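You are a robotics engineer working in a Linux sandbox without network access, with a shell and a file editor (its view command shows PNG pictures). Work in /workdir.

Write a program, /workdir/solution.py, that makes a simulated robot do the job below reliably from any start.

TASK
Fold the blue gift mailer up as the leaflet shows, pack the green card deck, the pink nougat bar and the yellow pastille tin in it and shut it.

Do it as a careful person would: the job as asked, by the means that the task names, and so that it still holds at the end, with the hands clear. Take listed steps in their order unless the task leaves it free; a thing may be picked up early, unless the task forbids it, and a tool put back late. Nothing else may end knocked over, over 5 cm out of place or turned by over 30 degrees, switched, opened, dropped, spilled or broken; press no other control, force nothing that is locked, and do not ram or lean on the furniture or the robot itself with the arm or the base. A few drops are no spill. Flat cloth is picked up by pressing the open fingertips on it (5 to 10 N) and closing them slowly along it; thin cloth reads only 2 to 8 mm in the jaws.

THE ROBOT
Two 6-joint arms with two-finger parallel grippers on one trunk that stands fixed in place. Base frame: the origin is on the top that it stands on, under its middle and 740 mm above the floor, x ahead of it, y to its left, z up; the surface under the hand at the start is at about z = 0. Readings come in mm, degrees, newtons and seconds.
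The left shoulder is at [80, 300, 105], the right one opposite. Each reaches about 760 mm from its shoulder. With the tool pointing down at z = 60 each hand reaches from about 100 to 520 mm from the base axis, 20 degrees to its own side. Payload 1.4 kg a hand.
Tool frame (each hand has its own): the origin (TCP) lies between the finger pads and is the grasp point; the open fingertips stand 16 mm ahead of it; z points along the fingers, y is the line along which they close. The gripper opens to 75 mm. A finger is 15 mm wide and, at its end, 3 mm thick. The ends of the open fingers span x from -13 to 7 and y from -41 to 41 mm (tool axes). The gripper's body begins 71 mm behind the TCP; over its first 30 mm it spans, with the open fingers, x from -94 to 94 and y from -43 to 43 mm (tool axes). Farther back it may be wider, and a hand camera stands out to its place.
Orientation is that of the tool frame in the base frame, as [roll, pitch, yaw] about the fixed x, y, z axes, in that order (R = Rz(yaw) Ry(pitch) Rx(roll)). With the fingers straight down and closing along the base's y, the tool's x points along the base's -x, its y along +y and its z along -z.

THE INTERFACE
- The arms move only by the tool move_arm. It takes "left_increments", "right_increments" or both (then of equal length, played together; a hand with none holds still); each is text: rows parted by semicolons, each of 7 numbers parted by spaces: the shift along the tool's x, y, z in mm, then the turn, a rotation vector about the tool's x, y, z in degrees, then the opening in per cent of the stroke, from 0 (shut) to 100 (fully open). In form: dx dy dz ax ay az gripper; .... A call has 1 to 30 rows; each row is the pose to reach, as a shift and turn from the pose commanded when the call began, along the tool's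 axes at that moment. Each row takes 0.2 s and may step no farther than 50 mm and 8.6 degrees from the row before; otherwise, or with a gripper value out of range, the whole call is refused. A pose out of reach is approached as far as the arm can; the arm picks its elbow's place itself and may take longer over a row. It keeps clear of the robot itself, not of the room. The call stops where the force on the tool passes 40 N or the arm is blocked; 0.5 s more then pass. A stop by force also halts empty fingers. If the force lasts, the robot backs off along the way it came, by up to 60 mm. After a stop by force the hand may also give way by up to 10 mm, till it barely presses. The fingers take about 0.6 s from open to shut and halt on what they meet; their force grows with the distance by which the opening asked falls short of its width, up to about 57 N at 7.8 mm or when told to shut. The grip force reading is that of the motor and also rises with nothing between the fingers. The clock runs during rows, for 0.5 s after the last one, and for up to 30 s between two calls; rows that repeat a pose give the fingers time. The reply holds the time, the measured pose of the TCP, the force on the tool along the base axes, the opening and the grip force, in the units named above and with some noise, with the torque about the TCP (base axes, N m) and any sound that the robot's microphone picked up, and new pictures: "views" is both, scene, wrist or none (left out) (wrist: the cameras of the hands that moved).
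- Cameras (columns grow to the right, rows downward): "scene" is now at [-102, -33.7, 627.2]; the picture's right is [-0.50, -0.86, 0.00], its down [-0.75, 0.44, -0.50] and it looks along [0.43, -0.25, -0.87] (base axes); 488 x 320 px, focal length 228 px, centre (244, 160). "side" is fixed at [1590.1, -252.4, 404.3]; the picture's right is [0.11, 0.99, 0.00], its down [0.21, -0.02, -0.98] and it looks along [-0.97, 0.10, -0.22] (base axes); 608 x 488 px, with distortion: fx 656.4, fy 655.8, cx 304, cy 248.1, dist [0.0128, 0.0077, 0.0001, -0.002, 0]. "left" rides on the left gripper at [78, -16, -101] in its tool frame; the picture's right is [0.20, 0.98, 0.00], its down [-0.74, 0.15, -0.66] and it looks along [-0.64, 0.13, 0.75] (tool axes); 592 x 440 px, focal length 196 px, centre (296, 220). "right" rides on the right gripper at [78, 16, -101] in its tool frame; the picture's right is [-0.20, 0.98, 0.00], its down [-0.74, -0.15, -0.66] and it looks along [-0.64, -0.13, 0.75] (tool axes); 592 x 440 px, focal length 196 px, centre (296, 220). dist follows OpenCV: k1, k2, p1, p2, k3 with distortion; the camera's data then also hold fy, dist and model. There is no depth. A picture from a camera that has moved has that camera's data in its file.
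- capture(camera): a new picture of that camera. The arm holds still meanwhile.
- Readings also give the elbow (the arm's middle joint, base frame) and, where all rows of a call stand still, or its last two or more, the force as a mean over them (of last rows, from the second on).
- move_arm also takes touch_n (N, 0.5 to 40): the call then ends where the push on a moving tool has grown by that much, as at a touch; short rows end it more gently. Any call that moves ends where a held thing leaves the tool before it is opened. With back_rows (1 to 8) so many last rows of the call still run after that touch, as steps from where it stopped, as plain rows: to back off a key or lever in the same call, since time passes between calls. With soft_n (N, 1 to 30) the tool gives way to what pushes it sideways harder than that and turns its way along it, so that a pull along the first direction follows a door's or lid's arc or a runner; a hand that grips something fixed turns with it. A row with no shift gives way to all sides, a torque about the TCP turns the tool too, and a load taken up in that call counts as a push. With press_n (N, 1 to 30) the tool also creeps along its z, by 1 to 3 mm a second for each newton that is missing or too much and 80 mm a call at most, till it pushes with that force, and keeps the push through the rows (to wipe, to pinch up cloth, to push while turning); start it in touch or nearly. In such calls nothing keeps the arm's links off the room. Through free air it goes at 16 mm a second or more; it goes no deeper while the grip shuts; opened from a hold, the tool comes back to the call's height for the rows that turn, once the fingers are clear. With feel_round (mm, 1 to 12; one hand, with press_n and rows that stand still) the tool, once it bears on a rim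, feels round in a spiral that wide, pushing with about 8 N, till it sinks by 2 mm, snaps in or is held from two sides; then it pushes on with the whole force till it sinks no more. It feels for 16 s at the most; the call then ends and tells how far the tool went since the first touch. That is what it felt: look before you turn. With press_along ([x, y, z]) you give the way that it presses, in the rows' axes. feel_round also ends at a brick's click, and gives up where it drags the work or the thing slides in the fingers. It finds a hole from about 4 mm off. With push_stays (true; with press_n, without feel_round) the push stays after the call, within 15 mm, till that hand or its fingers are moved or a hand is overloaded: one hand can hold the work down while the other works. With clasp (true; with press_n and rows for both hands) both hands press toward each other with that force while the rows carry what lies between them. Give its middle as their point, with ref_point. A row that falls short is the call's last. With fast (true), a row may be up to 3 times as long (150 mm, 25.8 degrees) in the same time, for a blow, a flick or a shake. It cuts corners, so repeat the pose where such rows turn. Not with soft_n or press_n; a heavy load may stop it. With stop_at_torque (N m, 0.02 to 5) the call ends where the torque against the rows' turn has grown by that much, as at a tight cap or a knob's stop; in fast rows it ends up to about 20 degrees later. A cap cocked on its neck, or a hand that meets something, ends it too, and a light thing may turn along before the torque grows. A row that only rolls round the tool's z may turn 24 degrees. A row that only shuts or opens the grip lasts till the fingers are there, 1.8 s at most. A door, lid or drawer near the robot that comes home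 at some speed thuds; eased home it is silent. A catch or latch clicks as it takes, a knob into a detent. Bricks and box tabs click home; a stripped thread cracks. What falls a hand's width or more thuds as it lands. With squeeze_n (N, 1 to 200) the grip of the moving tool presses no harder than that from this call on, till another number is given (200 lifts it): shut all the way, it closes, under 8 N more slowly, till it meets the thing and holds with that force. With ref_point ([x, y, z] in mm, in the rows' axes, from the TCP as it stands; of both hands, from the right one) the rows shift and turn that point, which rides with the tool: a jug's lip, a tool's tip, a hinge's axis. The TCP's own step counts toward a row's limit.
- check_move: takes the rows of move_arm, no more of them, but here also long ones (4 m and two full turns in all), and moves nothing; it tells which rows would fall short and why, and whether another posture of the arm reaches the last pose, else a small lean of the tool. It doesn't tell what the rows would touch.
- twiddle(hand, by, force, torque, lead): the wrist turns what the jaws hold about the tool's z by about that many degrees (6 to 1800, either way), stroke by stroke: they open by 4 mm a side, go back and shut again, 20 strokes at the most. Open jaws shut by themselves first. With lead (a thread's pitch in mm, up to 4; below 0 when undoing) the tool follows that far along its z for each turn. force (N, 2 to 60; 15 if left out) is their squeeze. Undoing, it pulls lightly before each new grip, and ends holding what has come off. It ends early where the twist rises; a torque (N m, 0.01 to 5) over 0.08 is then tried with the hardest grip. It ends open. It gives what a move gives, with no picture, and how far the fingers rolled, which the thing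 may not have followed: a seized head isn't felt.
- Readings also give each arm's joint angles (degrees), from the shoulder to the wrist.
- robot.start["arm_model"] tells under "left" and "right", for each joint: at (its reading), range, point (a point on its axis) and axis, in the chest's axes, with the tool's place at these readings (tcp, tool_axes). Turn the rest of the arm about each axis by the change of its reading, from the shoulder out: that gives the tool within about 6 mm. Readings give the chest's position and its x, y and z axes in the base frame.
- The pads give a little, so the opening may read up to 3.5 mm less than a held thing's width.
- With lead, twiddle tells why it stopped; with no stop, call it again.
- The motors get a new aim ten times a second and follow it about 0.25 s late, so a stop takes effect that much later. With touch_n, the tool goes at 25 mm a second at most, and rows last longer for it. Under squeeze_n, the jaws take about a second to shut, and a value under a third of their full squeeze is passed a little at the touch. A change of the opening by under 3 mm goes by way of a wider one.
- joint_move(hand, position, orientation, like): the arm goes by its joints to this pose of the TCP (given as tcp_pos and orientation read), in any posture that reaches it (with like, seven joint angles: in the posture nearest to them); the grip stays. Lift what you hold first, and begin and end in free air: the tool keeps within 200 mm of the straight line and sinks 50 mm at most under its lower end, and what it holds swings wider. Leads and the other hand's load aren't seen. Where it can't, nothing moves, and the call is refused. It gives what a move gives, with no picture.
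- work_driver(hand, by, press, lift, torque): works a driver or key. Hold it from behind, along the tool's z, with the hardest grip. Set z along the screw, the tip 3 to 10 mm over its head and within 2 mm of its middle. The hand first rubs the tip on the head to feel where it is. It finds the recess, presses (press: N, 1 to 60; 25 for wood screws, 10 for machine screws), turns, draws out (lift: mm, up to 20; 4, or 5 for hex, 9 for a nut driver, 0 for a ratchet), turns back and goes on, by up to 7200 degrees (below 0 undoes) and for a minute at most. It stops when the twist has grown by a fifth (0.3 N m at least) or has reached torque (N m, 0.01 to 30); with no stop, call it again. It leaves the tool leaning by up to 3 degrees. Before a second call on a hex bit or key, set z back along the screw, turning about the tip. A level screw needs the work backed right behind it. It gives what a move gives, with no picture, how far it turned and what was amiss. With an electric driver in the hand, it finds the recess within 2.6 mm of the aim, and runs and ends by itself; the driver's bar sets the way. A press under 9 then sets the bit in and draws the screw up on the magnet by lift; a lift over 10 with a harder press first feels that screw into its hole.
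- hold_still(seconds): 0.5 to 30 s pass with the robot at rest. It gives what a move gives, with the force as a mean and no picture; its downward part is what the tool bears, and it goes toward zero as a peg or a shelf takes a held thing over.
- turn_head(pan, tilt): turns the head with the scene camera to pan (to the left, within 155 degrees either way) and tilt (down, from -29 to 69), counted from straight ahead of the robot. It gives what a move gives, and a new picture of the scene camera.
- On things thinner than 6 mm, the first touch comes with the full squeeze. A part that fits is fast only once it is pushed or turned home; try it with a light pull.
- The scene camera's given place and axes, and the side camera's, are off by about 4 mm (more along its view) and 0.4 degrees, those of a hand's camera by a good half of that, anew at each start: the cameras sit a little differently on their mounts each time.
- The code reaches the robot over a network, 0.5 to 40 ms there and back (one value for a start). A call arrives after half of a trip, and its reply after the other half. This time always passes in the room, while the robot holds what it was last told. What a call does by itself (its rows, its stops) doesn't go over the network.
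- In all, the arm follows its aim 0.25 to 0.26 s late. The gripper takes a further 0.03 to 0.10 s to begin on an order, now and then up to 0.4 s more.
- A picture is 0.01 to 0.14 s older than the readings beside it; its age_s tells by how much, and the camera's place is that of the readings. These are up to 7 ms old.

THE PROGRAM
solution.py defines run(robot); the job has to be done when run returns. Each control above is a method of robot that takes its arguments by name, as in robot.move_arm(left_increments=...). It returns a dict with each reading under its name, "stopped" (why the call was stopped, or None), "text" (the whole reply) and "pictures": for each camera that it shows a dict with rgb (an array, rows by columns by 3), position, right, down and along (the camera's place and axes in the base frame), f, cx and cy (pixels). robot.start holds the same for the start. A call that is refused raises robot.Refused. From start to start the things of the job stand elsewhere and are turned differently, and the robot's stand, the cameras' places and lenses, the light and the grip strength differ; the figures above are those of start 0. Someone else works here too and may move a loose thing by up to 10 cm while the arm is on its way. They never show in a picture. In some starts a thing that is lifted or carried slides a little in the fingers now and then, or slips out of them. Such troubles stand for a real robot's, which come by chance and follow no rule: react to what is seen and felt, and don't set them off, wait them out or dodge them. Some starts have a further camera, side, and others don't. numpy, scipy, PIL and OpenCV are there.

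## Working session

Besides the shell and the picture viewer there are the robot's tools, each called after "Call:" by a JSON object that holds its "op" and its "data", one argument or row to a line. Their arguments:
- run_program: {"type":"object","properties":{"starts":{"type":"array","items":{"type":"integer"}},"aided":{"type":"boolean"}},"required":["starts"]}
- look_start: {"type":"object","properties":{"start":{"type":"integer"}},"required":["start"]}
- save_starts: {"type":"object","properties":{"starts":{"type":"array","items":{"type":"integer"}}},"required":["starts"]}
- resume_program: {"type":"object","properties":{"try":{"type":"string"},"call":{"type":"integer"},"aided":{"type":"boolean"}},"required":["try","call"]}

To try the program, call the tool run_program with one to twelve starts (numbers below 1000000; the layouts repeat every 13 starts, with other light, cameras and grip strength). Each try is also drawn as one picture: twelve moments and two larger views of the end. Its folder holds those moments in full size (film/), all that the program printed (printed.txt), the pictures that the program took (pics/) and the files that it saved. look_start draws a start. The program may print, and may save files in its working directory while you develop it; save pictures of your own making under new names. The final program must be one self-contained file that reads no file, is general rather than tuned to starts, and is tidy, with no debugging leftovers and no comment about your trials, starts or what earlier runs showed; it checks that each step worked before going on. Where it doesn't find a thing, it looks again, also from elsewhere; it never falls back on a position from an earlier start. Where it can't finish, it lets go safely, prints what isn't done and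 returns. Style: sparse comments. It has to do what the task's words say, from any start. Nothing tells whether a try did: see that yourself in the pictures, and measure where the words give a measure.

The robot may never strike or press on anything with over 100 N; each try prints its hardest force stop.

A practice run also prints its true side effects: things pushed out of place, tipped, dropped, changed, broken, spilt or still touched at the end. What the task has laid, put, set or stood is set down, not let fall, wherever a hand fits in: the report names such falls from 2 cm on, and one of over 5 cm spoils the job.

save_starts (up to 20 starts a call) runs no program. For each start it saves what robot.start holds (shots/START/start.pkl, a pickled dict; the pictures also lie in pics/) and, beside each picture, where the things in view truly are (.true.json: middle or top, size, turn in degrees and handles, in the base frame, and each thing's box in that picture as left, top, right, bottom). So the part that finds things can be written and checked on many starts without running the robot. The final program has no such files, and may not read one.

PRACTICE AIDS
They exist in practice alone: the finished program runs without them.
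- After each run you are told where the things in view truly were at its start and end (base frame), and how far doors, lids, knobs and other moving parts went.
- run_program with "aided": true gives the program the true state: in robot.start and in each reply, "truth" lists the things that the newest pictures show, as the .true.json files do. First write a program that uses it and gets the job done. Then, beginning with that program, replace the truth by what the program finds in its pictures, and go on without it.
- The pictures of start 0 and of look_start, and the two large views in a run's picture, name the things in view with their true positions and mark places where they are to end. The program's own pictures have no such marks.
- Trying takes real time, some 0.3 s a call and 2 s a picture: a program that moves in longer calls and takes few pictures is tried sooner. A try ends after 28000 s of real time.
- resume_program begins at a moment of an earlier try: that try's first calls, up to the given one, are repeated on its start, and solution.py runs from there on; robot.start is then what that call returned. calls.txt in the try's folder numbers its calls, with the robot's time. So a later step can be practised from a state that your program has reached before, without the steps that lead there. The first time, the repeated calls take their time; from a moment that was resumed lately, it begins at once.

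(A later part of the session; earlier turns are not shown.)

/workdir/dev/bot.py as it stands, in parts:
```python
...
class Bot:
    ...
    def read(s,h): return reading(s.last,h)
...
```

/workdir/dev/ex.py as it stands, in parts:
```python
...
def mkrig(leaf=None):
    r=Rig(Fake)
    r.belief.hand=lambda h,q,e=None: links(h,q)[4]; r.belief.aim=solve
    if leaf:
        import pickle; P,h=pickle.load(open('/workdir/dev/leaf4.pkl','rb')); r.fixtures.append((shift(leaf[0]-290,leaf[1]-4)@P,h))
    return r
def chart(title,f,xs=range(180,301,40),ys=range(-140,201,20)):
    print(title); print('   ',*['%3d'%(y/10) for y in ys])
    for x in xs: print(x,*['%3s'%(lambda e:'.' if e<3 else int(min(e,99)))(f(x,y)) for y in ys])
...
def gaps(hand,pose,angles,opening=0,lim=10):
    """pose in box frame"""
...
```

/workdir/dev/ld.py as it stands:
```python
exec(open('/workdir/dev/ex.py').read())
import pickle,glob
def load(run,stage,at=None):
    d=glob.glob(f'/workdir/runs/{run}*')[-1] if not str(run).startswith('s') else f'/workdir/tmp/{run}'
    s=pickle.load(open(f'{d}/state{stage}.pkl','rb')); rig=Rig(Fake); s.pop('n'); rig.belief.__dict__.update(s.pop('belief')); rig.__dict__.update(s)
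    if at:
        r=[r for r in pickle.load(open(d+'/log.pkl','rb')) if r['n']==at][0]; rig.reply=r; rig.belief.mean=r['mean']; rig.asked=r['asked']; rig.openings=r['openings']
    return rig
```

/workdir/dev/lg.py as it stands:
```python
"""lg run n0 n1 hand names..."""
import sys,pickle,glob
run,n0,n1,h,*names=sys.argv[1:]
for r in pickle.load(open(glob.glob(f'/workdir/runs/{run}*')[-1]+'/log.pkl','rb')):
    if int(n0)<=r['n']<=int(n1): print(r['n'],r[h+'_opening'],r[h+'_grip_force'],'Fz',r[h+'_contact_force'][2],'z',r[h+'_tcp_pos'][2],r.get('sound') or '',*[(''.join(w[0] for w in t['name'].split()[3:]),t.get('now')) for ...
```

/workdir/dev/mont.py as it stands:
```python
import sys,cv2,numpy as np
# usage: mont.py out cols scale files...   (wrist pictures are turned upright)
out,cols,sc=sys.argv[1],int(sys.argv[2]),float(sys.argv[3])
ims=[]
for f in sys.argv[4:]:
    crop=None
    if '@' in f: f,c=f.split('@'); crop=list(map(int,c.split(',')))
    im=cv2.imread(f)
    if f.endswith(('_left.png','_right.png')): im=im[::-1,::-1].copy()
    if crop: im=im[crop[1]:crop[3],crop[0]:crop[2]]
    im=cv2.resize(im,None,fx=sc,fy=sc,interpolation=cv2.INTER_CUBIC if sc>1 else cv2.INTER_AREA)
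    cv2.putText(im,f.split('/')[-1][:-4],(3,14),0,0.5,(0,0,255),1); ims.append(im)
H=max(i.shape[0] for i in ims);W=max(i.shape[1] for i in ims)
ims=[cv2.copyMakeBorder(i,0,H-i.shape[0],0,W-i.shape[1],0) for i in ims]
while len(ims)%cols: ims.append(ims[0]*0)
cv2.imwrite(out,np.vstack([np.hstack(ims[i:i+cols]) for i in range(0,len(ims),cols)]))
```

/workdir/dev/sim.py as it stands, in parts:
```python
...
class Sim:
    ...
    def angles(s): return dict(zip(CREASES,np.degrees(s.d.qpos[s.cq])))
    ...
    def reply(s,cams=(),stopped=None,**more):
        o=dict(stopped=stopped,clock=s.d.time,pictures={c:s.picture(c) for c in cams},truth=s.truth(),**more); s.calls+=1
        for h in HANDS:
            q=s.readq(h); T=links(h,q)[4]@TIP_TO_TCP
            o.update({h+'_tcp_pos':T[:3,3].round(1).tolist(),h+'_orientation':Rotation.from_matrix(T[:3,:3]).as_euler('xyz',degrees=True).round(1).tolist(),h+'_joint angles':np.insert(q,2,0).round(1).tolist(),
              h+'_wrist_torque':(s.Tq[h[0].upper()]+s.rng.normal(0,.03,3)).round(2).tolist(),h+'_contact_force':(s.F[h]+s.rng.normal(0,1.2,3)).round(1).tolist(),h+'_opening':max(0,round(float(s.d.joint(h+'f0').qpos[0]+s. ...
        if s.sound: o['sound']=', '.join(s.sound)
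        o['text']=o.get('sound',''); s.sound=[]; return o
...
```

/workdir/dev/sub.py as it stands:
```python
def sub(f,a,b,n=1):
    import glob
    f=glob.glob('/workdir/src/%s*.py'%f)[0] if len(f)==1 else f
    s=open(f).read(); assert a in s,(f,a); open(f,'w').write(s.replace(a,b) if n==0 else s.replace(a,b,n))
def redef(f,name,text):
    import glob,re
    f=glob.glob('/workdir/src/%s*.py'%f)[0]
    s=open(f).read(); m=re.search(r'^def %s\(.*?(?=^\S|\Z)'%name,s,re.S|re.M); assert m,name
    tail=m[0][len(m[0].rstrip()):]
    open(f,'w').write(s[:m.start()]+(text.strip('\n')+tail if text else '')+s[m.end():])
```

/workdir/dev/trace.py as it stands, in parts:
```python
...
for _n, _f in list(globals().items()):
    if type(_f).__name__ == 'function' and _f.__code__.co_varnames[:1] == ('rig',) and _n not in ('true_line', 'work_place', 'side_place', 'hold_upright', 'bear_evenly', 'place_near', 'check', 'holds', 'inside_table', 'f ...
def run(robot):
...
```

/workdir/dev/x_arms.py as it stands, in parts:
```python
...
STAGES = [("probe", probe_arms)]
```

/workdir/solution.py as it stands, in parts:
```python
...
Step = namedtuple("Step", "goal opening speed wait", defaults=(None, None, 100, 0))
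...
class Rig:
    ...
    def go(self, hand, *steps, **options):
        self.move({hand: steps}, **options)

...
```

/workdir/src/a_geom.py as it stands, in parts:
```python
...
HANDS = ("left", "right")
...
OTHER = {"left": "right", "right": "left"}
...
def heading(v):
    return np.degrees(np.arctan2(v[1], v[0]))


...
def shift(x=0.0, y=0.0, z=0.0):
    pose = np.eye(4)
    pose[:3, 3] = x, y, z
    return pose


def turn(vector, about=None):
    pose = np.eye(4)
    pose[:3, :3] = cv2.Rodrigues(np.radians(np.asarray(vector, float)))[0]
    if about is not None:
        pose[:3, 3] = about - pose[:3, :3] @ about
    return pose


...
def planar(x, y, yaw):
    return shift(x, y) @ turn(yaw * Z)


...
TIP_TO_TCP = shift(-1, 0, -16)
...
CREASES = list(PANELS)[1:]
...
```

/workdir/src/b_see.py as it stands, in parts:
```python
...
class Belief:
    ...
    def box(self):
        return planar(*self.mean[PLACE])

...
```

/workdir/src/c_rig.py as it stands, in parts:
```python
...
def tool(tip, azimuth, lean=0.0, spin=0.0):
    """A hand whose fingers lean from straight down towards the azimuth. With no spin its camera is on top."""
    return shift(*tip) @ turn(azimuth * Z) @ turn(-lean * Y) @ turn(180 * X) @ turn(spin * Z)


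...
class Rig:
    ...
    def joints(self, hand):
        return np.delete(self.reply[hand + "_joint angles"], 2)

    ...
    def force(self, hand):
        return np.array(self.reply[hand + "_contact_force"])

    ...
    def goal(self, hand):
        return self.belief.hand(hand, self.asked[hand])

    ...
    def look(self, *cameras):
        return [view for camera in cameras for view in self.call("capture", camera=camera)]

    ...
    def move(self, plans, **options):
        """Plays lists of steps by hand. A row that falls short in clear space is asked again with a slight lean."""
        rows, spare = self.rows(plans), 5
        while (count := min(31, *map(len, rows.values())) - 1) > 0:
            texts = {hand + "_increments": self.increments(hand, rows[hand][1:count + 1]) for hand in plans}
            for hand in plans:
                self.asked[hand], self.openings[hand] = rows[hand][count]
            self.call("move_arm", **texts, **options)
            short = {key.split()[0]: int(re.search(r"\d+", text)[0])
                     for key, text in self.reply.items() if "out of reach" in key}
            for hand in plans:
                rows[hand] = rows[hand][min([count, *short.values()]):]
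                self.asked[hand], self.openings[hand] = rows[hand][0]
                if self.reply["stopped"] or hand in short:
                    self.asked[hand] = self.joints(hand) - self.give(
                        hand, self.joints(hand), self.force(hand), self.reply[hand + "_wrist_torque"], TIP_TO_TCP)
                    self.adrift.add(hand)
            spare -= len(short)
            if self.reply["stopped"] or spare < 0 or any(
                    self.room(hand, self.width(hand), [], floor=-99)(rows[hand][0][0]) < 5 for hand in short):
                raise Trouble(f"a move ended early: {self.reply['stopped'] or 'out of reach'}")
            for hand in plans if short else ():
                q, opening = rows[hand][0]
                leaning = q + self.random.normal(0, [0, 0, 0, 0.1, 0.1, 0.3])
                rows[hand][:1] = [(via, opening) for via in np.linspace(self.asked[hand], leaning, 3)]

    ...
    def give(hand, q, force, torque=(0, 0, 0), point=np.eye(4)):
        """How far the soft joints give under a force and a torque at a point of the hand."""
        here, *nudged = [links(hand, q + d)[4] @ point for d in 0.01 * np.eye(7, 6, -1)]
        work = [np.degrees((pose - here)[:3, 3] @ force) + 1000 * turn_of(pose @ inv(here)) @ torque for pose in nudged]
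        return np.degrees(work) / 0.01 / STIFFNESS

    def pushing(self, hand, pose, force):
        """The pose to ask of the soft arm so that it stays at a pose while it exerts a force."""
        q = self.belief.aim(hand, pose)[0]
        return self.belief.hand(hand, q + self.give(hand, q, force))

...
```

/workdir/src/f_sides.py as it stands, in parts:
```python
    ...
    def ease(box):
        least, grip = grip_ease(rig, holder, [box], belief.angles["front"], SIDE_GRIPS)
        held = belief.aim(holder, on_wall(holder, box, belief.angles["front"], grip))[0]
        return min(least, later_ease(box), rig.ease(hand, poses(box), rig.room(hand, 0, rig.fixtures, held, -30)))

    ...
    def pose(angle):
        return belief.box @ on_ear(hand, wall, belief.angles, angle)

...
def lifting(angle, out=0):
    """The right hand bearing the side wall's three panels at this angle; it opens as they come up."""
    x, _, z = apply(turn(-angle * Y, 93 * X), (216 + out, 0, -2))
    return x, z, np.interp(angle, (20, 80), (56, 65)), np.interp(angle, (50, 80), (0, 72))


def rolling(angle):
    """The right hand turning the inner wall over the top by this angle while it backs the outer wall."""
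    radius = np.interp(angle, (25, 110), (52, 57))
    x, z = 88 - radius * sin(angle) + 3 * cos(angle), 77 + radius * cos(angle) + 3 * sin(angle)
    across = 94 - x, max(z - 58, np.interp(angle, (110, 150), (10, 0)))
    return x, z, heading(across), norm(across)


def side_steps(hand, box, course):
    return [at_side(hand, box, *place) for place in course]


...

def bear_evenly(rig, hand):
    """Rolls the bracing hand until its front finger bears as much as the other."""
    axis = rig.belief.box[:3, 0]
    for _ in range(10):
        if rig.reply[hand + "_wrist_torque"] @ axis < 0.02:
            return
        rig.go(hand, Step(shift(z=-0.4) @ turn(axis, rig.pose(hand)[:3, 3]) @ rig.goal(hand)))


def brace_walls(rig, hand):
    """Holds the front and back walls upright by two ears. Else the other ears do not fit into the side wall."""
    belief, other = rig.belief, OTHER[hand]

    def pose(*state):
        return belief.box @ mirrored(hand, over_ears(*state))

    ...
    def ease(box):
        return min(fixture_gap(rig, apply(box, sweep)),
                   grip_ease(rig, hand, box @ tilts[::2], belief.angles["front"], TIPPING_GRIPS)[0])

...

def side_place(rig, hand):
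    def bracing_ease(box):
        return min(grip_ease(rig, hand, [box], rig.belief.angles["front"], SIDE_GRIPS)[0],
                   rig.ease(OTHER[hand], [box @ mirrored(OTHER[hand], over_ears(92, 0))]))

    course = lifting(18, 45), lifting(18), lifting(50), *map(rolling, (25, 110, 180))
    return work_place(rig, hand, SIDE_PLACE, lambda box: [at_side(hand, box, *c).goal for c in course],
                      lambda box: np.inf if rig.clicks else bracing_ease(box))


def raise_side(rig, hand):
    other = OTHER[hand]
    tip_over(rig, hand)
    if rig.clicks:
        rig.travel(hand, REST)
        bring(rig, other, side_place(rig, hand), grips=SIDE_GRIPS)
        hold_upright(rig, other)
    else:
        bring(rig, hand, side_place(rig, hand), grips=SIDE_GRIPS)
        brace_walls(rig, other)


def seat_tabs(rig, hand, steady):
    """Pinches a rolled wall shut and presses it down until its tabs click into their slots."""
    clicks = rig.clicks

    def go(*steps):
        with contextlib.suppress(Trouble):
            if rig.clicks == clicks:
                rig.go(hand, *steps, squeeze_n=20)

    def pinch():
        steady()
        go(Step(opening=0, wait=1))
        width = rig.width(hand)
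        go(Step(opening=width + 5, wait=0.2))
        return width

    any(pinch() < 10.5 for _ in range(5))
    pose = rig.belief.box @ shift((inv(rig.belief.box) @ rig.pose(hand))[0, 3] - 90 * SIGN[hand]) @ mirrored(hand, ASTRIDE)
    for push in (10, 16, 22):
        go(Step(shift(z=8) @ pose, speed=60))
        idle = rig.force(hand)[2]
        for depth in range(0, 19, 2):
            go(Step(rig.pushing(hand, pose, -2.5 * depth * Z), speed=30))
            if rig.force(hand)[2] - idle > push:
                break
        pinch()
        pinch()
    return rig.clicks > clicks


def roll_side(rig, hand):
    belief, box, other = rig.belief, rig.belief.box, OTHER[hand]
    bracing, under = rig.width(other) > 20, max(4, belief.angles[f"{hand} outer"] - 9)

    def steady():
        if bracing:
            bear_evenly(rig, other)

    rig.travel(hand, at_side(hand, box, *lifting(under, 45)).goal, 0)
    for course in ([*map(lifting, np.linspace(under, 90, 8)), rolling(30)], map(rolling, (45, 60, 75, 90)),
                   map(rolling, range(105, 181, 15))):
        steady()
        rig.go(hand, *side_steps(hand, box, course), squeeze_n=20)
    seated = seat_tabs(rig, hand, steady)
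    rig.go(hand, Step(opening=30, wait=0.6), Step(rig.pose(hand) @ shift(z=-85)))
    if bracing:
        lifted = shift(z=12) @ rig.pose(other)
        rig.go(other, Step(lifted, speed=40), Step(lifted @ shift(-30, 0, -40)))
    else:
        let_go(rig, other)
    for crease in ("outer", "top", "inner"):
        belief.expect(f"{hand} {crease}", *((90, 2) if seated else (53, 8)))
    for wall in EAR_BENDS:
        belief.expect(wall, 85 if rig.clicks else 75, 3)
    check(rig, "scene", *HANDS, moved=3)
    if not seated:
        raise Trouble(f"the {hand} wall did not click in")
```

```bash
cd /workdir && cat > tmp/e.py <<'E'
exec(open('/workdir/dev/sub.py').read())
sub('c','''                if self.reply["stopped"] or hand in short:
                    self.asked[hand] = self.joints(hand) - self.give(
                        hand, self.joints(hand), self.force(hand), self.reply[hand + "_wrist_torque"], TIP_TO_TCP)
                    self.adrift.add(hand)
''','''            for hand in HANDS if self.reply["stopped"] else short:
                self.asked[hand] = self.joints(hand) - self.give(
                    hand, self.joints(hand), self.force(hand), self.reply[hand + "_wrist_torque"], TIP_TO_TCP)
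                self.adrift.add(hand)
''')
redef('f','bear_evenly','''
def bear_evenly(rig, hand):
    """Presses and rolls the bracing hand until its front finger bears as much as the other."""
    axis = rig.belief.box[:3, 0]
    for _ in range(12):
        if rig.force(hand)[2] < 6:
            rig.go(hand, Step(rig.pushing(hand, rig.goal(hand), -3 * Z)))
        elif rig.reply[hand + "_wrist_torque"] @ axis > 0.02:
            rig.go(hand, Step(shift(z=-0.4) @ turn(axis, rig.pose(hand)[:3, 3]) @ rig.goal(hand)))
        else:
            return
''')
sub('f','def seat_tabs(rig, hand, steady):','def seat_tabs(rig, hand, clicks, steady):')
sub('f','''slots."""
    clicks = rig.clicks

''','''slots."""
''')
sub('f','belief, box, other = rig.belief, rig.belief.box, OTHER[hand]','belief, box, other, clicks = rig.belief, rig.belief.box, OTHER[hand], rig.clicks')
sub('f','seat_tabs(rig, hand, steady)','seat_tabs(rig, hand, clicks, steady)')
sub('f','def side_place','''def rolled(belief, side):
    return belief.angles[f"{side} outer"] > 80


def side_place''')
sub('f','np.inf if rig.clicks else','np.inf if rolled(rig.belief, OTHER[hand]) else')
sub('f','    if rig.clicks:\n','    if rolled(rig.belief, other):\n')
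sub('f','85 if rig.clicks else 75','75 if bracing and not seated else 85')
E
python tmp/e.py;  time ./rs 3 7 9; ./so 3 6 70 180 | grep -v "fit\|hits" | tail -3; ./mk 6 9 048_start3 moves=1
```

```text
resume at call 184
real	0m11.654s
user	0m11.526s
sys	0m0.099s
```

Call:
{"op": "resume_program", "data": {
  "try": "048_start3",
  "call": 184,
  "aided": true
}}

```text
start 3: the program ran to its end; ended at 524 s after 109 calls; force stops 0; side effects: none; picture: runs/058_start3/film.png
truly, at the start (base frame, mm): blue gift mailer middle [184.0, 52.0, 2.0], turned -112.0 degrees; green card deck middle [422.0, 190.0, 8.0], turned 55.0 degrees; blue gift mailer inside top [188.0, 50.0, 3.0], turned -112.0 degrees; pink nougat bar middle [229.0, -412.0, 8.0], turned 85.0 degrees; yellow pastille tin middle [254.0, -214.0, 8.0], turned 125.0 degrees; mailer leaflet middle [428.0, -342.0, 133.0], turned -94.0 degrees; blue gift mailer left inner wall middle [262.0, 246.0, 2.0], turned to 0.0 degrees (shut 90.0, open 0.0); blue gift mailer left wall top middle [248.0, 209.0, 2.0], turned to 0.0 degrees (shut 90.0, open 0.0); blue gift mailer right lid wing middle [309.0, -116.0, 2.0], turned to 0.0 degrees (shut 90.0, open 0.0); blue gift mailer left back ear middle [309.0, 124.0, 2.0], turned to 0.0 degrees (shut 90.0, open 0.0); blue gift mailer left outer wall middle [233.0, 172.0, 2.0], turned to -0.0 degrees (shut 90.0, open 0.0); blue gift mailer left lid wing middle [391.0, 86.0, 2.0], turned to 0.0 degrees (shut 90.0, open 0.0); blue gift mailer right back ear middle [224.0, -87.0, 2.0], turned to 0.0 degrees (shut 90.0, open 0.0); blue gift mailer right inner wall middle [106.0, -142.0, 2.0], turned to 0.0 degrees (shut 90.0, open 0.0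); blue gift mailer right wall top middle [121.0, -106.0, 2.0], turned to 0.0 degrees (shut 90.0, open 0.0); blue gift mailer left front ear middle [144.0, 191.0, 2.0], turned to -0.0 degrees (shut 90.0, open 0.0)
truly, at the end (base frame, mm): blue gift mailer middle [249.0, 215.0, 2.0], turned -90.0 degrees; green card deck middle [424.0, 365.0, 8.0], turned 120.0 degrees; blue gift mailer inside top [253.0, 215.0, 3.0], turned -90.0 degrees; pink nougat bar middle [229.0, -412.0, 8.0], turned 85.0 degrees; yellow pastille tin middle [73.0, -467.0, 8.0], turned 0.0 degrees; blue gift mailer front wall middle [180.0, 215.0, 34.0], turned to 64.1 degrees (shut 90.0, open 0.0); blue gift mailer right inner wall middle [249.0, 8.0, 25.0], turned to 11.4 degrees (shut 90.0, open 0.0); blue gift mailer back wall middle [317.0, 214.0, 35.0], turned to 67.7 degrees (shut 90.0, open 0.0); blue gift mailer left front ear middle [202.0, 304.0, 44.0], turned to 91.9 degrees (shut 90.0, open 0.0); blue gift mailer right front ear middle [201.0, 126.0, 44.0], turned to 92.0 degrees (shut 90.0, open 0.0); blue gift mailer right wall top middle [249.0, 46.0, 13.0], turned to -1.6 degrees (shut 90.0, open 0.0); blue gift mailer left back ear middle [295.0, 305.0, 43.0], turned to 88.3 degrees (shut 90.0, open 0.0); blue gift mailer right back ear middle [294.0, 125.0, 43.0], turned to 89.8 degrees (shut 90.0, open 0.0); blue gift mailer lid middle [352.0, 214.0, 117.0], turned to -0.7 degrees (shut 90.0, open 0.0); blue gift mailer right outer wall middle [249.0, 85.0, 7.0], turned to 8.7 degrees (shut 90.0, open 0.0); blue gift mailer left outer wall middle [250.0, 345.0, 2.0], turned to -0.0 degrees (shut 90.0, open 0.0)
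truly, parts that move: blue gift mailer left inner wall turns from 90 (shut) to 0 (open) degrees: 0 at the start, 0 to 0.1 on the way, 0 at the end; blue gift mailer left wall top turns from 90 (shut) to 0 (open) degrees: 0 at the start, -0.1 to 0 on the way, -0.1 at the end; blue gift mailer right lid wing turns from 90 (shut) to 0 (open) degrees: 0 at the start, 0 to 0.8 on the way, -0 at the end; blue gift mailer left back ear turns from 90 (shut) to 0 (open) degrees: 0 at the start, 0 to 88.4 on the way, 88.3 at the end; blue gift mailer left outer wall turns from 90 (shut) to 0 (open) degrees: -0 at the start, -0 to 3.4 on the way, -0 at the end; blue gift mailer left lid wing turns from 90 (shut) to 0 (open) degrees: 0 at the start, -1.9 to 1.3 on the way, -1.5 at the end; blue gift mailer right back ear turns from 90 (shut) to 0 (open) degrees: 0 at the start, 0 to 90.6 on the way, 89.8 at the end; blue gift mailer right inner wall turns from 90 (shut) to 0 (open) degrees: 0 at the start, 0 to 38.1 on the way, 11.4 at the end
failed
```

```bash
cd /workdir && ./so 058 6 200 150 | grep -A200 brace_walls | uniq -w8 | cut -c1-150
```

```text
 > brace_walls left call 203 t399
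 m 204 t402 r d[1 2 2] F[-2 -1 -1] o2.6 | 262 83 2 -94 0 F92
 m 205 t407 l d[1 0 1] F[1 1 0] o57.6 | 262 83 2 -94 0
 fit 207 lr 0.55 box [261.2 88.2 -93.8] err [-0.8 5.2 0.2] z2 t0 F 90/91 B 54/60 lfe 97/92 lbe 90/88 rfe 95/92 rbe 93/90 rw 7/1 ro 26/26
 fit 208 lrs 0.64 box [262.2 88. -93.9] err [0.2 5. 0.1] z2 t0 F 90/91 B 54/60 lfe 97/92 lbe 90/88 rfe 95/92 rbe 92/90 rw 9/1 ro 25/26
 m 209 t412 l d[13 -3 11] F[4 -1 5] o57.9 | 262 82 2 -94 0 B92 L-2 lbe82 lw-2
 m 210 t413 l d[16 -10 18] F[-1 0 11] o57.6 | 262 82 2 -94 0
 m 211 t414 l d[15 -10 19] F[0 1 10] o57.6 | 262 82 2 -94 0
 m 212 t415 l d[15 -10 19] F[1 -1 10] o57.9 | 262 82 2 -94 0
 m 213 t415 l d[15 -11 20] F[0 2 13] o57.6 | 262 82 2 -94 0 lbe83
 m 214 t416 l d[15 -11 20] F[1 4 13] o57.6 | 262 82 2 -94 0 lfe94
 m 215 t418 r d[1 -1 -1] F[-1 -1 -2] o33.7 | 262 82 2 -94 0 lbe85
 fit 218 lrs 0.84 box [261.3 87.3 -93.1] err [-0.7 5.3 0.9] z2 t0 F 85/92 B 91/92 lfe 97/94 lbe 90/85 rfe 95/92 rbe 92/90 rw 8/1 ro 25/26
== done 6 call 218 t418 cpu21
== 7 roll the right wall
> roll_side right call 218 t418
 m 219 t423 r d[1 -1 -1] F[0 1 1] o0.0 | 262 82 2 -94 0
 m 220 t428 r d[-2 -1 -3] F[-1 -2 0] o70.4 | 251 188 14 -96 8 F75 B70 L-1 lbe88 lo3 ro50 rt2
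 m 221 t429 l d[1 -1 0] F[0 1 0] o57.6 | 251 188 14 -96 8
 m 222 t429 l d[1 0 1] F[0 0 1] o57.6 | 251 190 13 -96 7
 m 223 t430 l d[1 -1 1] F[-1 -1 0] o57.6 | 251 192 13 -95 6 F73
 m 224 t431 l d[1 -1 1] F[2 0 0] o57.6 | 251 195 12 -95 5 lfe92 ro48
 m 225 t431 l d[0 0 1] F[0 -1 -1] o57.6 | 250 198 11 -94 5
 m 226 t432 l d[1 0 1] F[0 0 2] o57.6 | 251 200 10 -94 4
 m 227 t433 l d[0 0 0] F[-2 -1 -1] o57.6 | 250 203 9 -94 4 ro46
 m 228 t434 l d[1 0 1] F[-1 0 -1] o57.6 | 249 206 8 -93 3 F72
 m 229 t434 l d[1 -1 1] F[0 1 0] o57.6 | 248 208 6 -94 2 ri2
 m 230 t435 l d[0 0 1] F[2 0 1] o57.6 | 247 212 2 -94 0 lo0 ro29
 m 231 t436 l d[2 -3 3] F[1 0 2] o57.6 | 247 212 2 -94 0
 m 232 t436 l d[4 -5 5] F[-2 -2 5] o57.6 | 247 212 2 -94 0
 m 233 t440 r d[0 0 -1] F[-1 -1 -1] o65.6 | 247 212 2 -94 0
 m 234 t441 l d[6 -8 7] F[-1 1 9] o57.4 | 247 212 2 -94 0
 m 235 t442 l d[6 -7 7] F[-1 0 10] o57.4 | 247 212 2 -94 0 F70
 m 236 t442 l d[6 -7 7] F[0 -1 7] o57.4 | 247 212 2 -94 0
 m 237 t443 l d[5 -7 7] F[1 2 5] o57.6 | 247 212 2 -94 0 F67
 m 238 t444 l d[8 -9 10] F[1 -1 12] o57.6 | 247 212 2 -94 0
 m 239 t447 r d[-1 5 3] F[0 0 7] o31.9 | 247 212 2 -94 0 ro-0 rt8 ri31
 > seat_tabs right 0 call 239 t447
 m 240 t449 r d[-1 5 5] F[-4 -2 11] o27.9 | 247 212 2 -94 0 rt4 ri38
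 m 241 t451 r d[-1 3 2] F[0 -2 2] o33.4 | 247 212 2 -94 0 ri32
 m 242 t453 r d[-1 3 4] F[-2 -1 10] o29.7 | 247 212 2 -94 0 rt2 ri36
 m 243 t454 r d[-2 2 2] F[0 0 2] o35.0 | 247 212 2 -94 0 rt5 ri29
 m 244 t456 r d[-2 2 4] F[-2 -1 11] o29.3 | 247 212 2 -94 0 rt2 ri35
 m 245 t457 r d[-2 1 2] F[0 -2 2] o34.5 | 247 212 2 -94 0 rt4 ri28
 m 246 t464 r d[-1 1 4] F[-1 -2 10] o29.0 | 247 212 2 -94 0 rt1 ri34
 m 247 t465 r d[-1 -1 1] F[0 -1 2] o34.1 | 247 212 2 -94 0 rt4 ri27
 m 248 t472 r d[-1 -1 4] F[0 0 8] o29.0 | 247 212 2 -94 0 rt1 ri33
 m 249 t473 r d[-1 -2 1] F[0 0 1] o34.1 | 247 212 2 -94 0 rt3 ri26
 m 250 t474 r d[-3 -1 -1] F[1 1 1] o34.1 | 251 214 2 -90 0 F64 B68 ro2 rt0 ri16
 m 251 t475 r d[-3 -2 0] F[0 -2 2] o34.1 | 251 214 2 -90 0 ro0 ri14
 m 252 t476 r d[1 -1 2] F[1 2 1] o34.1 | 251 214 2 -90 0 rt-2 ri10
 m 253 t477 r d[4 -1 2] F[0 -1 0] o34.1 | 251 214 2 -90 0 ri7
 m 254 t478 r d[5 0 3] F[-1 -1 3] o33.9 | 251 214 2 -90 0 rt-5 ri4
 m 255 t479 r d[10 2 6] F[1 -1 5] o33.9 | 251 214 2 -90 0
 m 256 t480 r d[14 3 9] F[2 0 11] o33.9 | 251 214 2 -90 0
 m 257 t483 r d[12 5 8] F[1 1 12] o0.0 | 251 214 2 -90 0
 m 258 t484 r d[12 5 9] F[0 -2 12] o6.4 | 251 214 2 -90 0
 m 259 t486 r d[11 5 9] F[0 -1 11] o0.0 | 251 214 2 -90 0
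 m 260 t487 r d[10 5 8] F[0 -1 10] o5.5 | 251 214 2 -90 0
 m 261 t489 r d[0 0 0] F[0 0 -1] o5.9 | 251 214 2 -90 0 ro3 rt-2 ri10
 m 262 t490 r d[0 0 1] F[0 0 0] o5.9 | 251 214 2 -90 0 ro0
 m 263 t490 r d[2 0 1] F[1 -1 0] o5.9 | 251 214 2 -90 0 ri8
 m 264 t491 r d[3 0 1] F[-1 -2 -1] o5.9 | 251 214 2 -90 0 rt-4 ri6
 m 265 t492 r d[5 1 3] F[1 2 4] o5.9 | 251 214 2 -90 0
 m 266 t493 r d[9 3 6] F[2 0 6] o5.9 | 251 214 2 -90 0
 m 267 t494 r d[14 3 8] F[0 1 11] o5.9 | 251 214 2 -90 0
 m 268 t495 r d[19 3 11] F[0 -1 15] o5.9 | 251 214 2 -90 0
 m 269 t496 r d[23 5 14] F[0 -1 19] o5.9 | 251 214 2 -90 0
 m 270 t498 r d[22 5 14] F[1 0 18] o0.0 | 251 214 2 -90 0
 m 271 t499 r d[22 5 14] F[1 -1 18] o5.3 | 251 214 2 -90 0
 m 272 t501 r d[21 6 14] F[0 -1 19] o0.0 | 251 214 2 -90 0
 m 273 t502 r d[21 6 14] F[1 -1 18] o5.3 | 251 214 2 -90 0
 m 274 t504 r d[0 1 -1] F[0 0 0] o5.9 | 251 214 2 -90 0 ro3 rt-2 ri10
 m 275 t505 r d[0 0 1] F[0 0 0] o5.9 | 251 214 2 -90 0 ro0
 m 276 t506 r d[1 0 1] F[-1 -2 1] o5.9 | 251 214 2 -90 0 ri8
 m 277 t506 r d[1 0 1] F[1 0 1] o5.9 | 251 214 2 -90 0 rt-4 ri5
 m 278 t508 r d[4 1 3] F[2 0 1] o5.9 | 251 214 2 -90 0
 m 279 t508 r d[9 2 6] F[2 0 5] o5.9 | 251 214 2 -90 0
 m 280 t509 r d[14 2 8] F[1 2 11] o5.9 | 251 214 2 -90 0
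 m 281 t510 r d[18 4 11] F[1 0 17] o5.9 | 251 214 2 -90 0
 m 282 t511 r d[23 4 14] F[1 -3 21] o5.9 | 251 214 2 -90 0
 m 283 t512 r d[27 5 17] F[3 -1 21] o5.9 | 251 214 2 -90 0
 m 284 t513 r d[31 4 17] F[4 -2 24] o5.9 | 251 214 2 -90 0
 m 285 t515 r d[30 5 16] F[2 -2 24] o0.0 | 251 214 2 -90 0
 m 286 t516 r d[29 6 16] F[2 -2 23] o5.1 | 251 214 2 -90 0
 m 287 t518 r d[28 6 16] F[2 -2 24] o0.0 | 251 214 2 -90 0
 m 288 t519 r d[27 7 16] F[1 -1 24] o5.1 | 251 214 2 -90 0
 < seat_tabs False
 m 289 t522 r d[0 0 0] F[0 0 -1] o30.1 | 251 214 2 -90 0 ro8 rt-2 ri11
 m 290 t524 l d[1 0 0] F[0 0 -1] o57.6 | 249 215 2 -90 0
 fit 293 slr 0.18 box [255.4 89.8 -89.1] err [6.4 -125.2 0.9] z2 t0 F 75/64 B 75/68 lfe 97/92 lbe 90/88 rfe 95/92 rbe 92/90 rw 8/-0 ro 64/9 rt 53/-2 r
FAILED ['run:1930', '<lambda>:1852', 'roll_side:1840'] Trouble('the right wall did not click in')
end t523.9 {} box [248.6 221.2 -90.2] err [-0.4 6.2 -0.2] z2 t0 F 74/64 B 68/68 lfe 97/92 lbe 90/88 rfe 95/92 rbe 93/90 rw 7/-0 ro 83/9 rt 53/-2 ri 52
items ([424.0, 365.0, 8.0], 120.0, 0) ([229.0, -412.0, 8.0], 85.0, 0) ([73.0, -467.0, 8.0], 0.0, 0)
```

```bash
cd /workdir && python dev/lg.py 058 213 220 left | tr '\n' '|'; ls runs/058_start3/film | tr '\n' ' '; python dev/rel.py 058 219 220 left base; grep -n "^22[01] \|^219 " runs/058_start3/calls.txt; ls runs/058_start3 | grep -v ov_; python - <<'E'
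import pickle
for r in pickle.load(open('runs/058_start3/log.pkl','rb')):
    if r['n']==220: print(r['text'][:900])
E
```

```text
213 57.6 0.4 Fz 12.6 z 80.6 |214 57.6 0.1 Fz 12.6 z 80.2 |215 57.4 0.0 Fz 10.4 z 79.7 |216 57.4 0.0 Fz 10.4 z 79.7 |217 57.4 0.0 Fz 10.4 z 79.7 |218 57.4 0.0 Fz 10.4 z 79.7 |219 57.4 0.0 Fz 11.1 z 79.7 |220 57.6 0.0 Fz 1.4 z 63.4 |00_343s.png 01_364s.png 02_367s.png 03_392s.png 04_399s.png 05_407s.png 06_418s.png 07_440s.png 08_464s.png 09_515s.png 10_524s.png 11_524s.png 219 0 tip [-71.5   9.6  65.7] goal [-81.7  -5.5  46.2] dq [ 0.2 -0.1 -0.7 -4.8 -4.6 -0.2] F [ 1.   0.7 11.1]
      l0-lbe -2 [-104.  124.] l2-lfe -3 [-115. -124.]
220 0 tip [23.5 16.8 48.4] goal [22.8 13.5 46.2] dq [ 0.1  0.2 -0.3 -0.6 -0.3 -0.3] F [-0.9  0.4  1.4]
      l6-F 2 [-90. -88.] l6-lfe -3 [-99. -96.] l7-lfe 4 [-119. -123.]
219:219 423.0 s move_arm
220:220 427.8 s move_arm
221:221 428.6 s move_arm
calls.txt
film
film.png
log.pkl
out.txt
pics
printed.txt
solution.py
state7.pkl
clock: 427.8
left_tcp_pos: [260.2, 177.2, 63.4]
left_orientation: [175.6, 60.9, 99.5]
left_contact_force: [0.5, 0.9, 1.4]
left_wrist_torque: [-0.04, -0.06, -0.05]
left_opening: 57.6
left_grip_force: 0.0
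left_joint angles: [1.1, -27.1, 0.0, 152.0, 29.2, 32.6, -62.6]
left_elbow: [-40.0, 301.9, 340.0]
right_tcp_pos: [241.9, -13.8, 81.0]
right_orientation: [116.9, 7.3, 157.8]
right_contact_force: [-0.7, -1.7, -0.1]
right_wrist_torque: [-0.04, -0.02, 0.03]
right_opening: 70.4
right_grip_force: 0.1
right_joint angles: [40.8, -15.2, 0.0, 159.2, -25.3, 69.3, 70.9]
right_elbow: [23.0, -331.9, 360.1]
right joints allow a turn about the tool's z of: [40.0, -200.0]
chest position: [0.1, -0.1, 105.1]
chest axes: [[1.0, 0.0, 0.0], [0.0, 1.0, 0.0], [0.0, 0.0, 1.0]]
head pan, tilt: [0.0, 61.9]
```

```bash
cd /workdir && cat > dev/x_p.py <<'E'


def exp(rig):
    hand='right'; box=rig.belief.box; under=max(4, rig.belief.angles[f"{hand} outer"] - 9)
    for s in side_steps(hand, box,[lifting(under,22),*map(lifting, np.linspace(under, 90, 8)), rolling(30)]):
        rig.go(hand,s,squeeze_n=20)
        rig.look('left')
STAGES[7]=('exp',exp)
E
./mk 7 7 058_start3 at=219 x=dev/x_p.py moves=2
```

```text
resume at call 219
```

Call:
{"op": "resume_program", "data": {
  "try": "058_start3",
  "call": 219,
  "aided": true
}}

```text
start 3: the program ran to its end; ended at 433 s after 20 calls; force stops 0; side effects: gift box right inner is still touched; gift box left front ear is still touched; gift box left back ear is still touched; picture: runs/059_start3/film.png
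truly, at the start (base frame, mm): blue gift mailer middle [184.0, 52.0, 2.0], turned -112.0 degrees; green card deck middle [422.0, 190.0, 8.0], turned 55.0 degrees; blue gift mailer inside top [188.0, 50.0, 3.0], turned -112.0 degrees; pink nougat bar middle [229.0, -412.0, 8.0], turned 85.0 degrees; yellow pastille tin middle [254.0, -214.0, 8.0], turned 125.0 degrees; mailer leaflet middle [428.0, -342.0, 133.0], turned -94.0 degrees; blue gift mailer left inner wall middle [262.0, 246.0, 2.0], turned to 0.0 degrees (shut 90.0, open 0.0); blue gift mailer left wall top middle [248.0, 209.0, 2.0], turned to 0.0 degrees (shut 90.0, open 0.0); blue gift mailer right lid wing middle [309.0, -116.0, 2.0], turned to 0.0 degrees (shut 90.0, open 0.0); blue gift mailer left back ear middle [309.0, 124.0, 2.0], turned to 0.0 degrees (shut 90.0, open 0.0); blue gift mailer left outer wall middle [233.0, 172.0, 2.0], turned to -0.0 degrees (shut 90.0, open 0.0); blue gift mailer left lid wing middle [391.0, 86.0, 2.0], turned to 0.0 degrees (shut 90.0, open 0.0); blue gift mailer right back ear middle [224.0, -87.0, 2.0], turned to 0.0 degrees (shut 90.0, open 0.0); blue gift mailer right inner wall middle [106.0, -142.0, 2.0], turned to 0.0 degrees (shut 90.0, open 0.0); blue gift mailer right wall top middle [121.0, -106.0, 2.0], turned to 0.0 degrees (shut 90.0, open 0.0); blue gift mailer left front ear middle [144.0, 191.0, 2.0], turned to -0.0 degrees (shut 90.0, open 0.0)
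truly, at the end (base frame, mm): blue gift mailer middle [262.0, 83.0, 9.0], turned -94.0 degrees; green card deck middle [424.0, 365.0, 8.0], turned 120.0 degrees; blue gift mailer inside top [266.0, 83.0, 10.0], turned -94.0 degrees; pink nougat bar middle [229.0, -412.0, 8.0], turned 85.0 degrees; yellow pastille tin middle [73.0, -467.0, 8.0], turned 0.0 degrees; blue gift mailer right wall top middle [255.0, -3.0, 92.0], turned to 20.6 degrees (shut 90.0, open 0.0); blue gift mailer left back ear middle [300.0, 173.0, 37.0], turned to 88.5 degrees (shut 90.0, open 0.0); blue gift mailer right front ear middle [227.0, -1.0, 49.0], turned to 92.1 degrees (shut 90.0, open 0.0); blue gift mailer right outer wall middle [255.0, -7.0, 52.0], turned to 90.4 degrees (shut 90.0, open 0.0); blue gift mailer right inner wall middle [257.0, 21.0, 123.0], turned to 12.4 degrees (shut 90.0, open 0.0); blue gift mailer left front ear middle [239.0, 171.0, 36.0], turned to 104.1 degrees (shut 90.0, open 0.0); blue gift mailer right back ear middle [286.0, -6.0, 51.0], turned to 90.1 degrees (shut 90.0, open 0.0); blue gift mailer left lid wing middle [330.0, 196.0, 125.0], turned to -1.5 degrees (shut 90.0, open 0.0); blue gift mailer left outer wall middle [271.0, 212.0, 2.0], turned to 4.4 degrees (shut 90.0, open 0.0); blue gift mailer right lid wing middle [312.0, -21.0, 141.0], turned to 1.3 degrees (shut 90.0, open 0.0); blue gift mailer back wall middle [317.0, 81.0, 45.0], turned to 88.3 degrees (shut 90.0, open 0.0)
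truly, parts that move: blue gift mailer left inner wall turns from 90 (shut) to 0 (open) degrees: 0 at the start, 0 to 0.1 on the way, 0 at the end; blue gift mailer left wall top turns from 90 (shut) to 0 (open) degrees: 0 at the start, -0.1 to 0 on the way, -0.1 at the end; blue gift mailer right lid wing turns from 90 (shut) to 0 (open) degrees: 0 at the start, 0 to 1.3 on the way, 1.3 at the end; blue gift mailer left back ear turns from 90 (shut) to 0 (open) degrees: 0 at the start, 0 to 89 on the way, 88.5 at the end; blue gift mailer left outer wall turns from 90 (shut) to 0 (open) degrees: -0 at the start, -0 to 4.4 on the way, 4.4 at the end; blue gift mailer left lid wing turns from 90 (shut) to 0 (open) degrees: 0 at the start, -1.9 to 1.3 on the way, -1.5 at the end; blue gift mailer right back ear turns from 90 (shut) to 0 (open) degrees: 0 at the start, 0 to 90.6 on the way, 90.1 at the end; blue gift mailer right inner wall turns from 90 (shut) to 0 (open) degrees: 0 at the start, 0 to 12.4 on the way, 12.4 at the end
```

```bash
cd /workdir && ./so 059 7 | grep '^m'
```

```text
m 220 t424 l d[14 -11 20] F[1 0 12] o57.4 r d[0 -1 -2] F[1 0 0] o0.0 | 262 82 2 -94 0 F92 B92 lfe94 lbe85 ro26
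m 222 t425 l d[14 -11 20] F[1 0 11] o57.4 r d[0 -1 -1] F[2 -1 0] o0.0 | 262 82 2 -94 0
m 224 t426 l d[14 -11 20] F[0 -1 12] o57.4 r d[0 -2 -1] F[0 -1 -1] o0.0 | 262 82 2 -94 0 ro31
m 226 t427 l d[14 -11 20] F[1 -1 11] o57.4 r d[-1 -2 -1] F[0 -1 0] o0.0 | 262 82 2 -94 0 ro37 rt2 ri2
m 228 t428 l d[14 -11 20] F[1 -1 10] o57.4 r d[-1 -2 -2] F[0 -1 -1] o0.0 | 262 82 2 -94 0 ro45
m 230 t429 l d[14 -11 20] F[1 1 11] o57.4 r d[-1 -1 -1] F[2 -1 0] o20.7 | 262 82 2 -94 0 ro56 rt4 ri4
m 232 t430 l d[15 -10 19] F[2 1 12] o57.4 r d[-1 -1 -1] F[1 -3 0] o45.1 | 262 82 5 -94 2 lfe98 lbe89 lo2 rfe92 ro62
m 234 t431 l d[15 -10 19] F[2 -2 11] o57.4 r d[-1 0 0] F[1 -2 0] o70.4 | 262 83 8 -94 4 B88 lfe103 lo4 rbe90 ro73
m 236 t432 l d[14 -10 19] F[2 -1 11] o57.4 r d[-1 -1 0] F[-2 -1 1] o70.4 | 262 83 8 -94 4 ro84
m 238 t433 l d[14 -11 19] F[2 0 11] o57.2 r d[-1 -2 -2] F[0 -3 -2] o70.4 | 262 83 9 -94 4 ro90 rt21 ri12
```

```bash
cd /workdir && cat > tmp/q.py <<'E'
exec(open('/workdir/dev/ld.py').read())
rig=mkrig()
K=dict(xs=range(220,301,40),ys=range(-40,161,20))
A={'front':91,'back':92,**{c:90 for c in CREASES if 'ear' in c}}
def mk(y0,xs,ts):
    def f(box,x,z,lean,opening):
        azimuth = 180 + np.interp(x, (110, 190), (0, 9 - heading(box[:, 1])))
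        pose = tool((x, y0, z), azimuth, lean, -90) @ turn(np.interp(x, xs, ts) * Y)
        return box @ pose @ shift(y=-opening / 2)
    return f
C=[*map(lifting,(16,40,55,70,80,90)),*map(rolling,(30,50,75,100,130,180))]
for par in ((-17,(70,170),(-21,-5)),(-17,(100,190),(-28,-5)),(-12,(100,190),(-33,-5)),(-22,(100,190),(-25,-5))):
    f=mk(*par); B=planar(0,0,-94); print(par)
    for c in C[2:]:
        g={k:v for k,v in gaps('right',inv(B)@f(B,*c),A,c[3],14).items() if k.split('-')[1] in ('rw','lid','back','front','tuck')}
        if g: print('  ',np.round(c[:2]),g)
    for yaw in (-82,-97): chart(f'yaw {yaw}',lambda x,y: rig.ease('right',[f(planar(x,y,yaw),*c) for c in [lifting(16,45)]+C]),**K)
E
python tmp/q.py
```

```text
(-17, (70, 170), (-21, -5))
   [ 64. 124.] {'heel-rw': 12}
   [ 49. 114.] {'heel-rw': 12, 'palm-rw': 11}
   [36. 94.] {'heel-lid': 3, 'palm-lid': 12, 'heel-tuck': 1, 'palm-tuck': 4, 'heel-rw': 3, 'palm-rw': 4}
   [32. 70.] {'heel-lid': 2, 'palm-lid': 3, 'heel-tuck': 4, 'palm-tuck': 3, 'heel-rw': 2, 'palm-rw': 3}
   [42. 43.] {'fin-front': 13, 'heel-front': 13, 'heel-lid': 2, 'palm-lid': 3, 'palm-tuck': 12, 'heel-rw': 2, 'palm-rw': 3}
   [85. 20.] {'fin-front': 8, 'heel-front': 8, 'heel-lid': 0, 'palm-lid': 0, 'heel-rw': 0, 'palm-rw': 0}
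yaw -82
     -4  -2   0   2   4   6   8  10  12  14  16
220   .   .  10  20  23  26  29  33  38  43  48
260  13  20  28  37  37  39  42  46  51  56  62
300  10  18  26  35  44  53  55  57  60  63  65
yaw -97
     -4  -2   0   2   4   6   8  10  12  14  16
220   .   .   .   .   .   .   .   .   .   8  27
260   .   .   .   .   .   .   .   4  27  31  36
300  15  22  23  24  27  30  33  36  40  44  49
(-17, (100, 190), (-28, -5))
   [36. 94.] {'heel-tuck': 12, 'palm-tuck': 12, 'heel-rw': 12}
   [32. 70.] {'heel-lid': 12, 'palm-lid': 12, 'heel-tuck': 12, 'palm-tuck': 12, 'heel-rw': 12, 'palm-rw': 12}
   [42. 43.] {'fin-front': 8, 'heel-front': 8, 'heel-lid': 12, 'palm-lid': 13, 'heel-rw': 13, 'palm-rw': 13}
   [85. 20.] {'fin-front': 2, 'heel-front': -2, 'palm-front': 14, 'heel-lid': 13, 'palm-lid': 14, 'heel-rw': 13, 'palm-rw': 13}
yaw -82
     -4  -2   0   2   4   6   8  10  12  14  16
220   .   .   4  12  14  15  17  21  25  30  35
260  13  20  24  24  26  27  30  33  37  41  47
300  10  18  26  35  40  42  44  47  51  55  60
yaw -97
     -4  -2   0   2   4   6   8  10  12  14  16
220   .   .   .   .   .   .   .   .   .   .   .
260   .   .   .   .   .   .   .   4  18  23  28
300  13  13  13  13  15  17  21  24  28  33  38
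(-12, (100, 190), (-33, -5))
   [42. 43.] {'fin-front': 8, 'heel-front': 8}
   [85. 20.] {'fin-front': 3, 'heel-front': -4, 'palm-front': 11}
yaw -82
     -4  -2   0   2   4   6   8  10  12  14  16
220   .   .   .   5   9  10  13  17  21  26  31
260  13  18  17  18  20  22  24  28  32  37  43
300  10  17  26  32  34  36  38  41  45  50  55
yaw -97
     -4  -2   0   2   4   6   8  10  12  14  16
220   .   .   .   .   .   .   .   .   .   .   .
260   .   .   .   .   .   .   .  12  16  21  27
300   8   8   8   9  11  14  18  21  26  31  36
(-22, (100, 190), (-25, -5))
   [36. 94.] {'heel-tuck': 11, 'palm-tuck': 12, 'heel-rw': 13, 'palm-rw': 13}
   [32. 70.] {'heel-lid': 11, 'palm-lid': 12, 'heel-tuck': 13, 'palm-tuck': 12, 'heel-rw': 12, 'palm-rw': 12}
   [42. 43.] {'fin-front': 6, 'heel-front': 9, 'heel-lid': 12, 'palm-lid': 13, 'heel-rw': 12, 'palm-rw': 13}
   [85. 20.] {'fin-front': 0, 'heel-front': -3, 'heel-lid': 13, 'palm-lid': 13, 'heel-rw': 13, 'palm-rw': 13}
yaw -82
     -4  -2   0   2   4   6   8  10  12  14  16
220   .   .   .  11  16  18  20  23  27  31  36
260  13  20  28  28  29  31  32  35  39  43  49
300  10  18  26  35  44  46  47  50  53  57  62
yaw -97
     -4  -2   0   2   4   6   8  10  12  14  16
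220   .   .   .   .   .   .   .   .   .   3   .
260   .   .   .   .   .   .   .   .  19  23  29
300  15  15  16  16  17  19  22  26  29  34  39
```

```bash
cd /workdir && cat > dev/x_p.py <<'E'


def exp(rig):
    hand='right'; box=rig.belief.box; under=max(4, rig.belief.angles[f"{hand} outer"] - 9)
    S=side_steps(hand, box,[*map(lifting, np.linspace(under, 90, 8)), rolling(30)])
    for s in (S[:6],S[6:7],S[7:]):
        rig.go(hand,*s,squeeze_n=20)
        rig.look('left','right')
STAGES[7]=('exp',exp)
E
./mk 7 7 058_start3 at=219 x=dev/x_p.py moves=2
```

```text
resume at call 219
```

Call:
{"op": "resume_program", "data": {
  "try": "058_start3",
  "call": 219,
  "aided": true
}}

```text
start 3: the program ran to its end; ended at 429 s after 9 calls; force stops 0; side effects: gift box right inner is still touched; gift box left front ear is still touched; gift box left back ear is still touched; picture: runs/060_start3/film.png
truly, at the start (base frame, mm): blue gift mailer middle [184.0, 52.0, 2.0], turned -112.0 degrees; green card deck middle [422.0, 190.0, 8.0], turned 55.0 degrees; blue gift mailer inside top [188.0, 50.0, 3.0], turned -112.0 degrees; pink nougat bar middle [229.0, -412.0, 8.0], turned 85.0 degrees; yellow pastille tin middle [254.0, -214.0, 8.0], turned 125.0 degrees; mailer leaflet middle [428.0, -342.0, 133.0], turned -94.0 degrees; blue gift mailer left inner wall middle [262.0, 246.0, 2.0], turned to 0.0 degrees (shut 90.0, open 0.0); blue gift mailer left wall top middle [248.0, 209.0, 2.0], turned to 0.0 degrees (shut 90.0, open 0.0); blue gift mailer right lid wing middle [309.0, -116.0, 2.0], turned to 0.0 degrees (shut 90.0, open 0.0); blue gift mailer left back ear middle [309.0, 124.0, 2.0], turned to 0.0 degrees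 (shut 90.0, open 0.0); blue gift mailer left outer wall middle [233.0, 172.0, 2.0], turned to -0.0 degrees (shut 90.0, open 0.0); blue gift mailer left lid wing middle [391.0, 86.0, 2.0], turned to 0.0 degrees (shut 90.0, open 0.0); blue gift mailer right back ear middle [224.0, -87.0, 2.0], turned to 0.0 degrees (shut 90.0, open 0.0); blue gift mailer right inner wall middle [106.0, -142.0, 2.0], turned to 0.0 degrees (shut 90.0, open 0.0); blue gift mailer right wall top middle [121.0, -106.0, 2.0], turned to 0.0 degrees (shut 90.0, open 0.0); blue gift mailer left front ear middle [144.0, 191.0, 2.0], turned to -0.0 degrees (shut 90.0, open 0.0)
truly, at the end (base frame, mm): blue gift mailer middle [262.0, 83.0, 9.0], turned -94.0 degrees; green card deck middle [424.0, 365.0, 8.0], turned 120.0 degrees; blue gift mailer inside top [266.0, 83.0, 10.0], turned -94.0 degrees; pink nougat bar middle [229.0, -412.0, 8.0], turned 85.0 degrees; yellow pastille tin middle [73.0, -467.0, 8.0], turned 0.0 degrees; blue gift mailer right wall top middle [255.0, -2.0, 92.0], turned to 22.7 degrees (shut 90.0, open 0.0); blue gift mailer left back ear middle [300.0, 173.0, 38.0], turned to 88.1 degrees (shut 90.0, open 0.0); blue gift mailer right front ear middle [227.0, -1.0, 50.0], turned to 92.1 degrees (shut 90.0, open 0.0); blue gift mailer right outer wall middle [255.0, -7.0, 53.0], turned to 90.4 degrees (shut 90.0, open 0.0); blue gift mailer right inner wall middle [257.0, 22.0, 123.0], turned to 11.8 degrees (shut 90.0, open 0.0); blue gift mailer left front ear middle [239.0, 171.0, 36.0], turned to 105.0 degrees (shut 90.0, open 0.0); blue gift mailer right back ear middle [286.0, -6.0, 52.0], turned to 90.6 degrees (shut 90.0, open 0.0); blue gift mailer left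 lid wing middle [331.0, 197.0, 124.0], turned to -1.5 degrees (shut 90.0, open 0.0); blue gift mailer left outer wall middle [271.0, 212.0, 2.0], turned to 4.7 degrees (shut 90.0, open 0.0); blue gift mailer right lid wing middle [314.0, -20.0, 142.0], turned to 1.2 degrees (shut 90.0, open 0.0); blue gift mailer back wall middle [317.0, 82.0, 45.0], turned to 87.4 degrees (shut 90.0, open 0.0)
truly, parts that move: blue gift mailer left inner wall turns from 90 (shut) to 0 (open) degrees: 0 at the start, 0 to 0 on the way, 0 at the end; blue gift mailer left wall top turns from 90 (shut) to 0 (open) degrees: 0 at the start, -0.1 to 0 on the way, -0.1 at the end; blue gift mailer right lid wing turns from 90 (shut) to 0 (open) degrees: 0 at the start, 0 to 1.2 on the way, 1.2 at the end; blue gift mailer left back ear turns from 90 (shut) to 0 (open) degrees: 0 at the start, 0 to 89 on the way, 88.1 at the end; blue gift mailer left outer wall turns from 90 (shut) to 0 (open) degrees: -0 at the start, -0 to 4.7 on the way, 4.7 at the end; blue gift mailer left lid wing turns from 90 (shut) to 0 (open) degrees: 0 at the start, -1.5 to 0 on the way, -1.5 at the end; blue gift mailer right back ear turns from 90 (shut) to 0 (open) degrees: 0 at the start, 0 to 90.6 on the way, 90.6 at the end; blue gift mailer right inner wall turns from 90 (shut) to 0 (open) degrees: 0 at the start, 0 to 11.8 on the way, 11.8 at the end
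```

```bash
cd /workdir && ./so 060 7 | grep '^m'; rm -f tmp/a.png; python dev/mont.py tmp/a.png 2 1 $(ls runs/060_start3/pics/*.png | head -2)
```

```text
m 220 t427 l d[15 -10 19] F[2 0 13] o57.4 r d[-1 0 -2] F[2 -3 1] o45.5 | 262 83 5 -94 2 B92 lfe99 lbe89 lo2 rfe92 rbe90 ro63 rt4 ri3
m 223 t428 l d[14 -11 19] F[2 0 11] o57.4 r d[0 0 0] F[3 0 -1] o70.6 | 262 83 8 -94 4 B88 lfe104 lo4 ro73
m 226 t429 l d[14 -11 19] F[3 -1 12] o57.2 r d[-1 -1 -2] F[-1 -4 0] o70.6 | 262 83 9 -94 5 ro90 rt23 ri12
```

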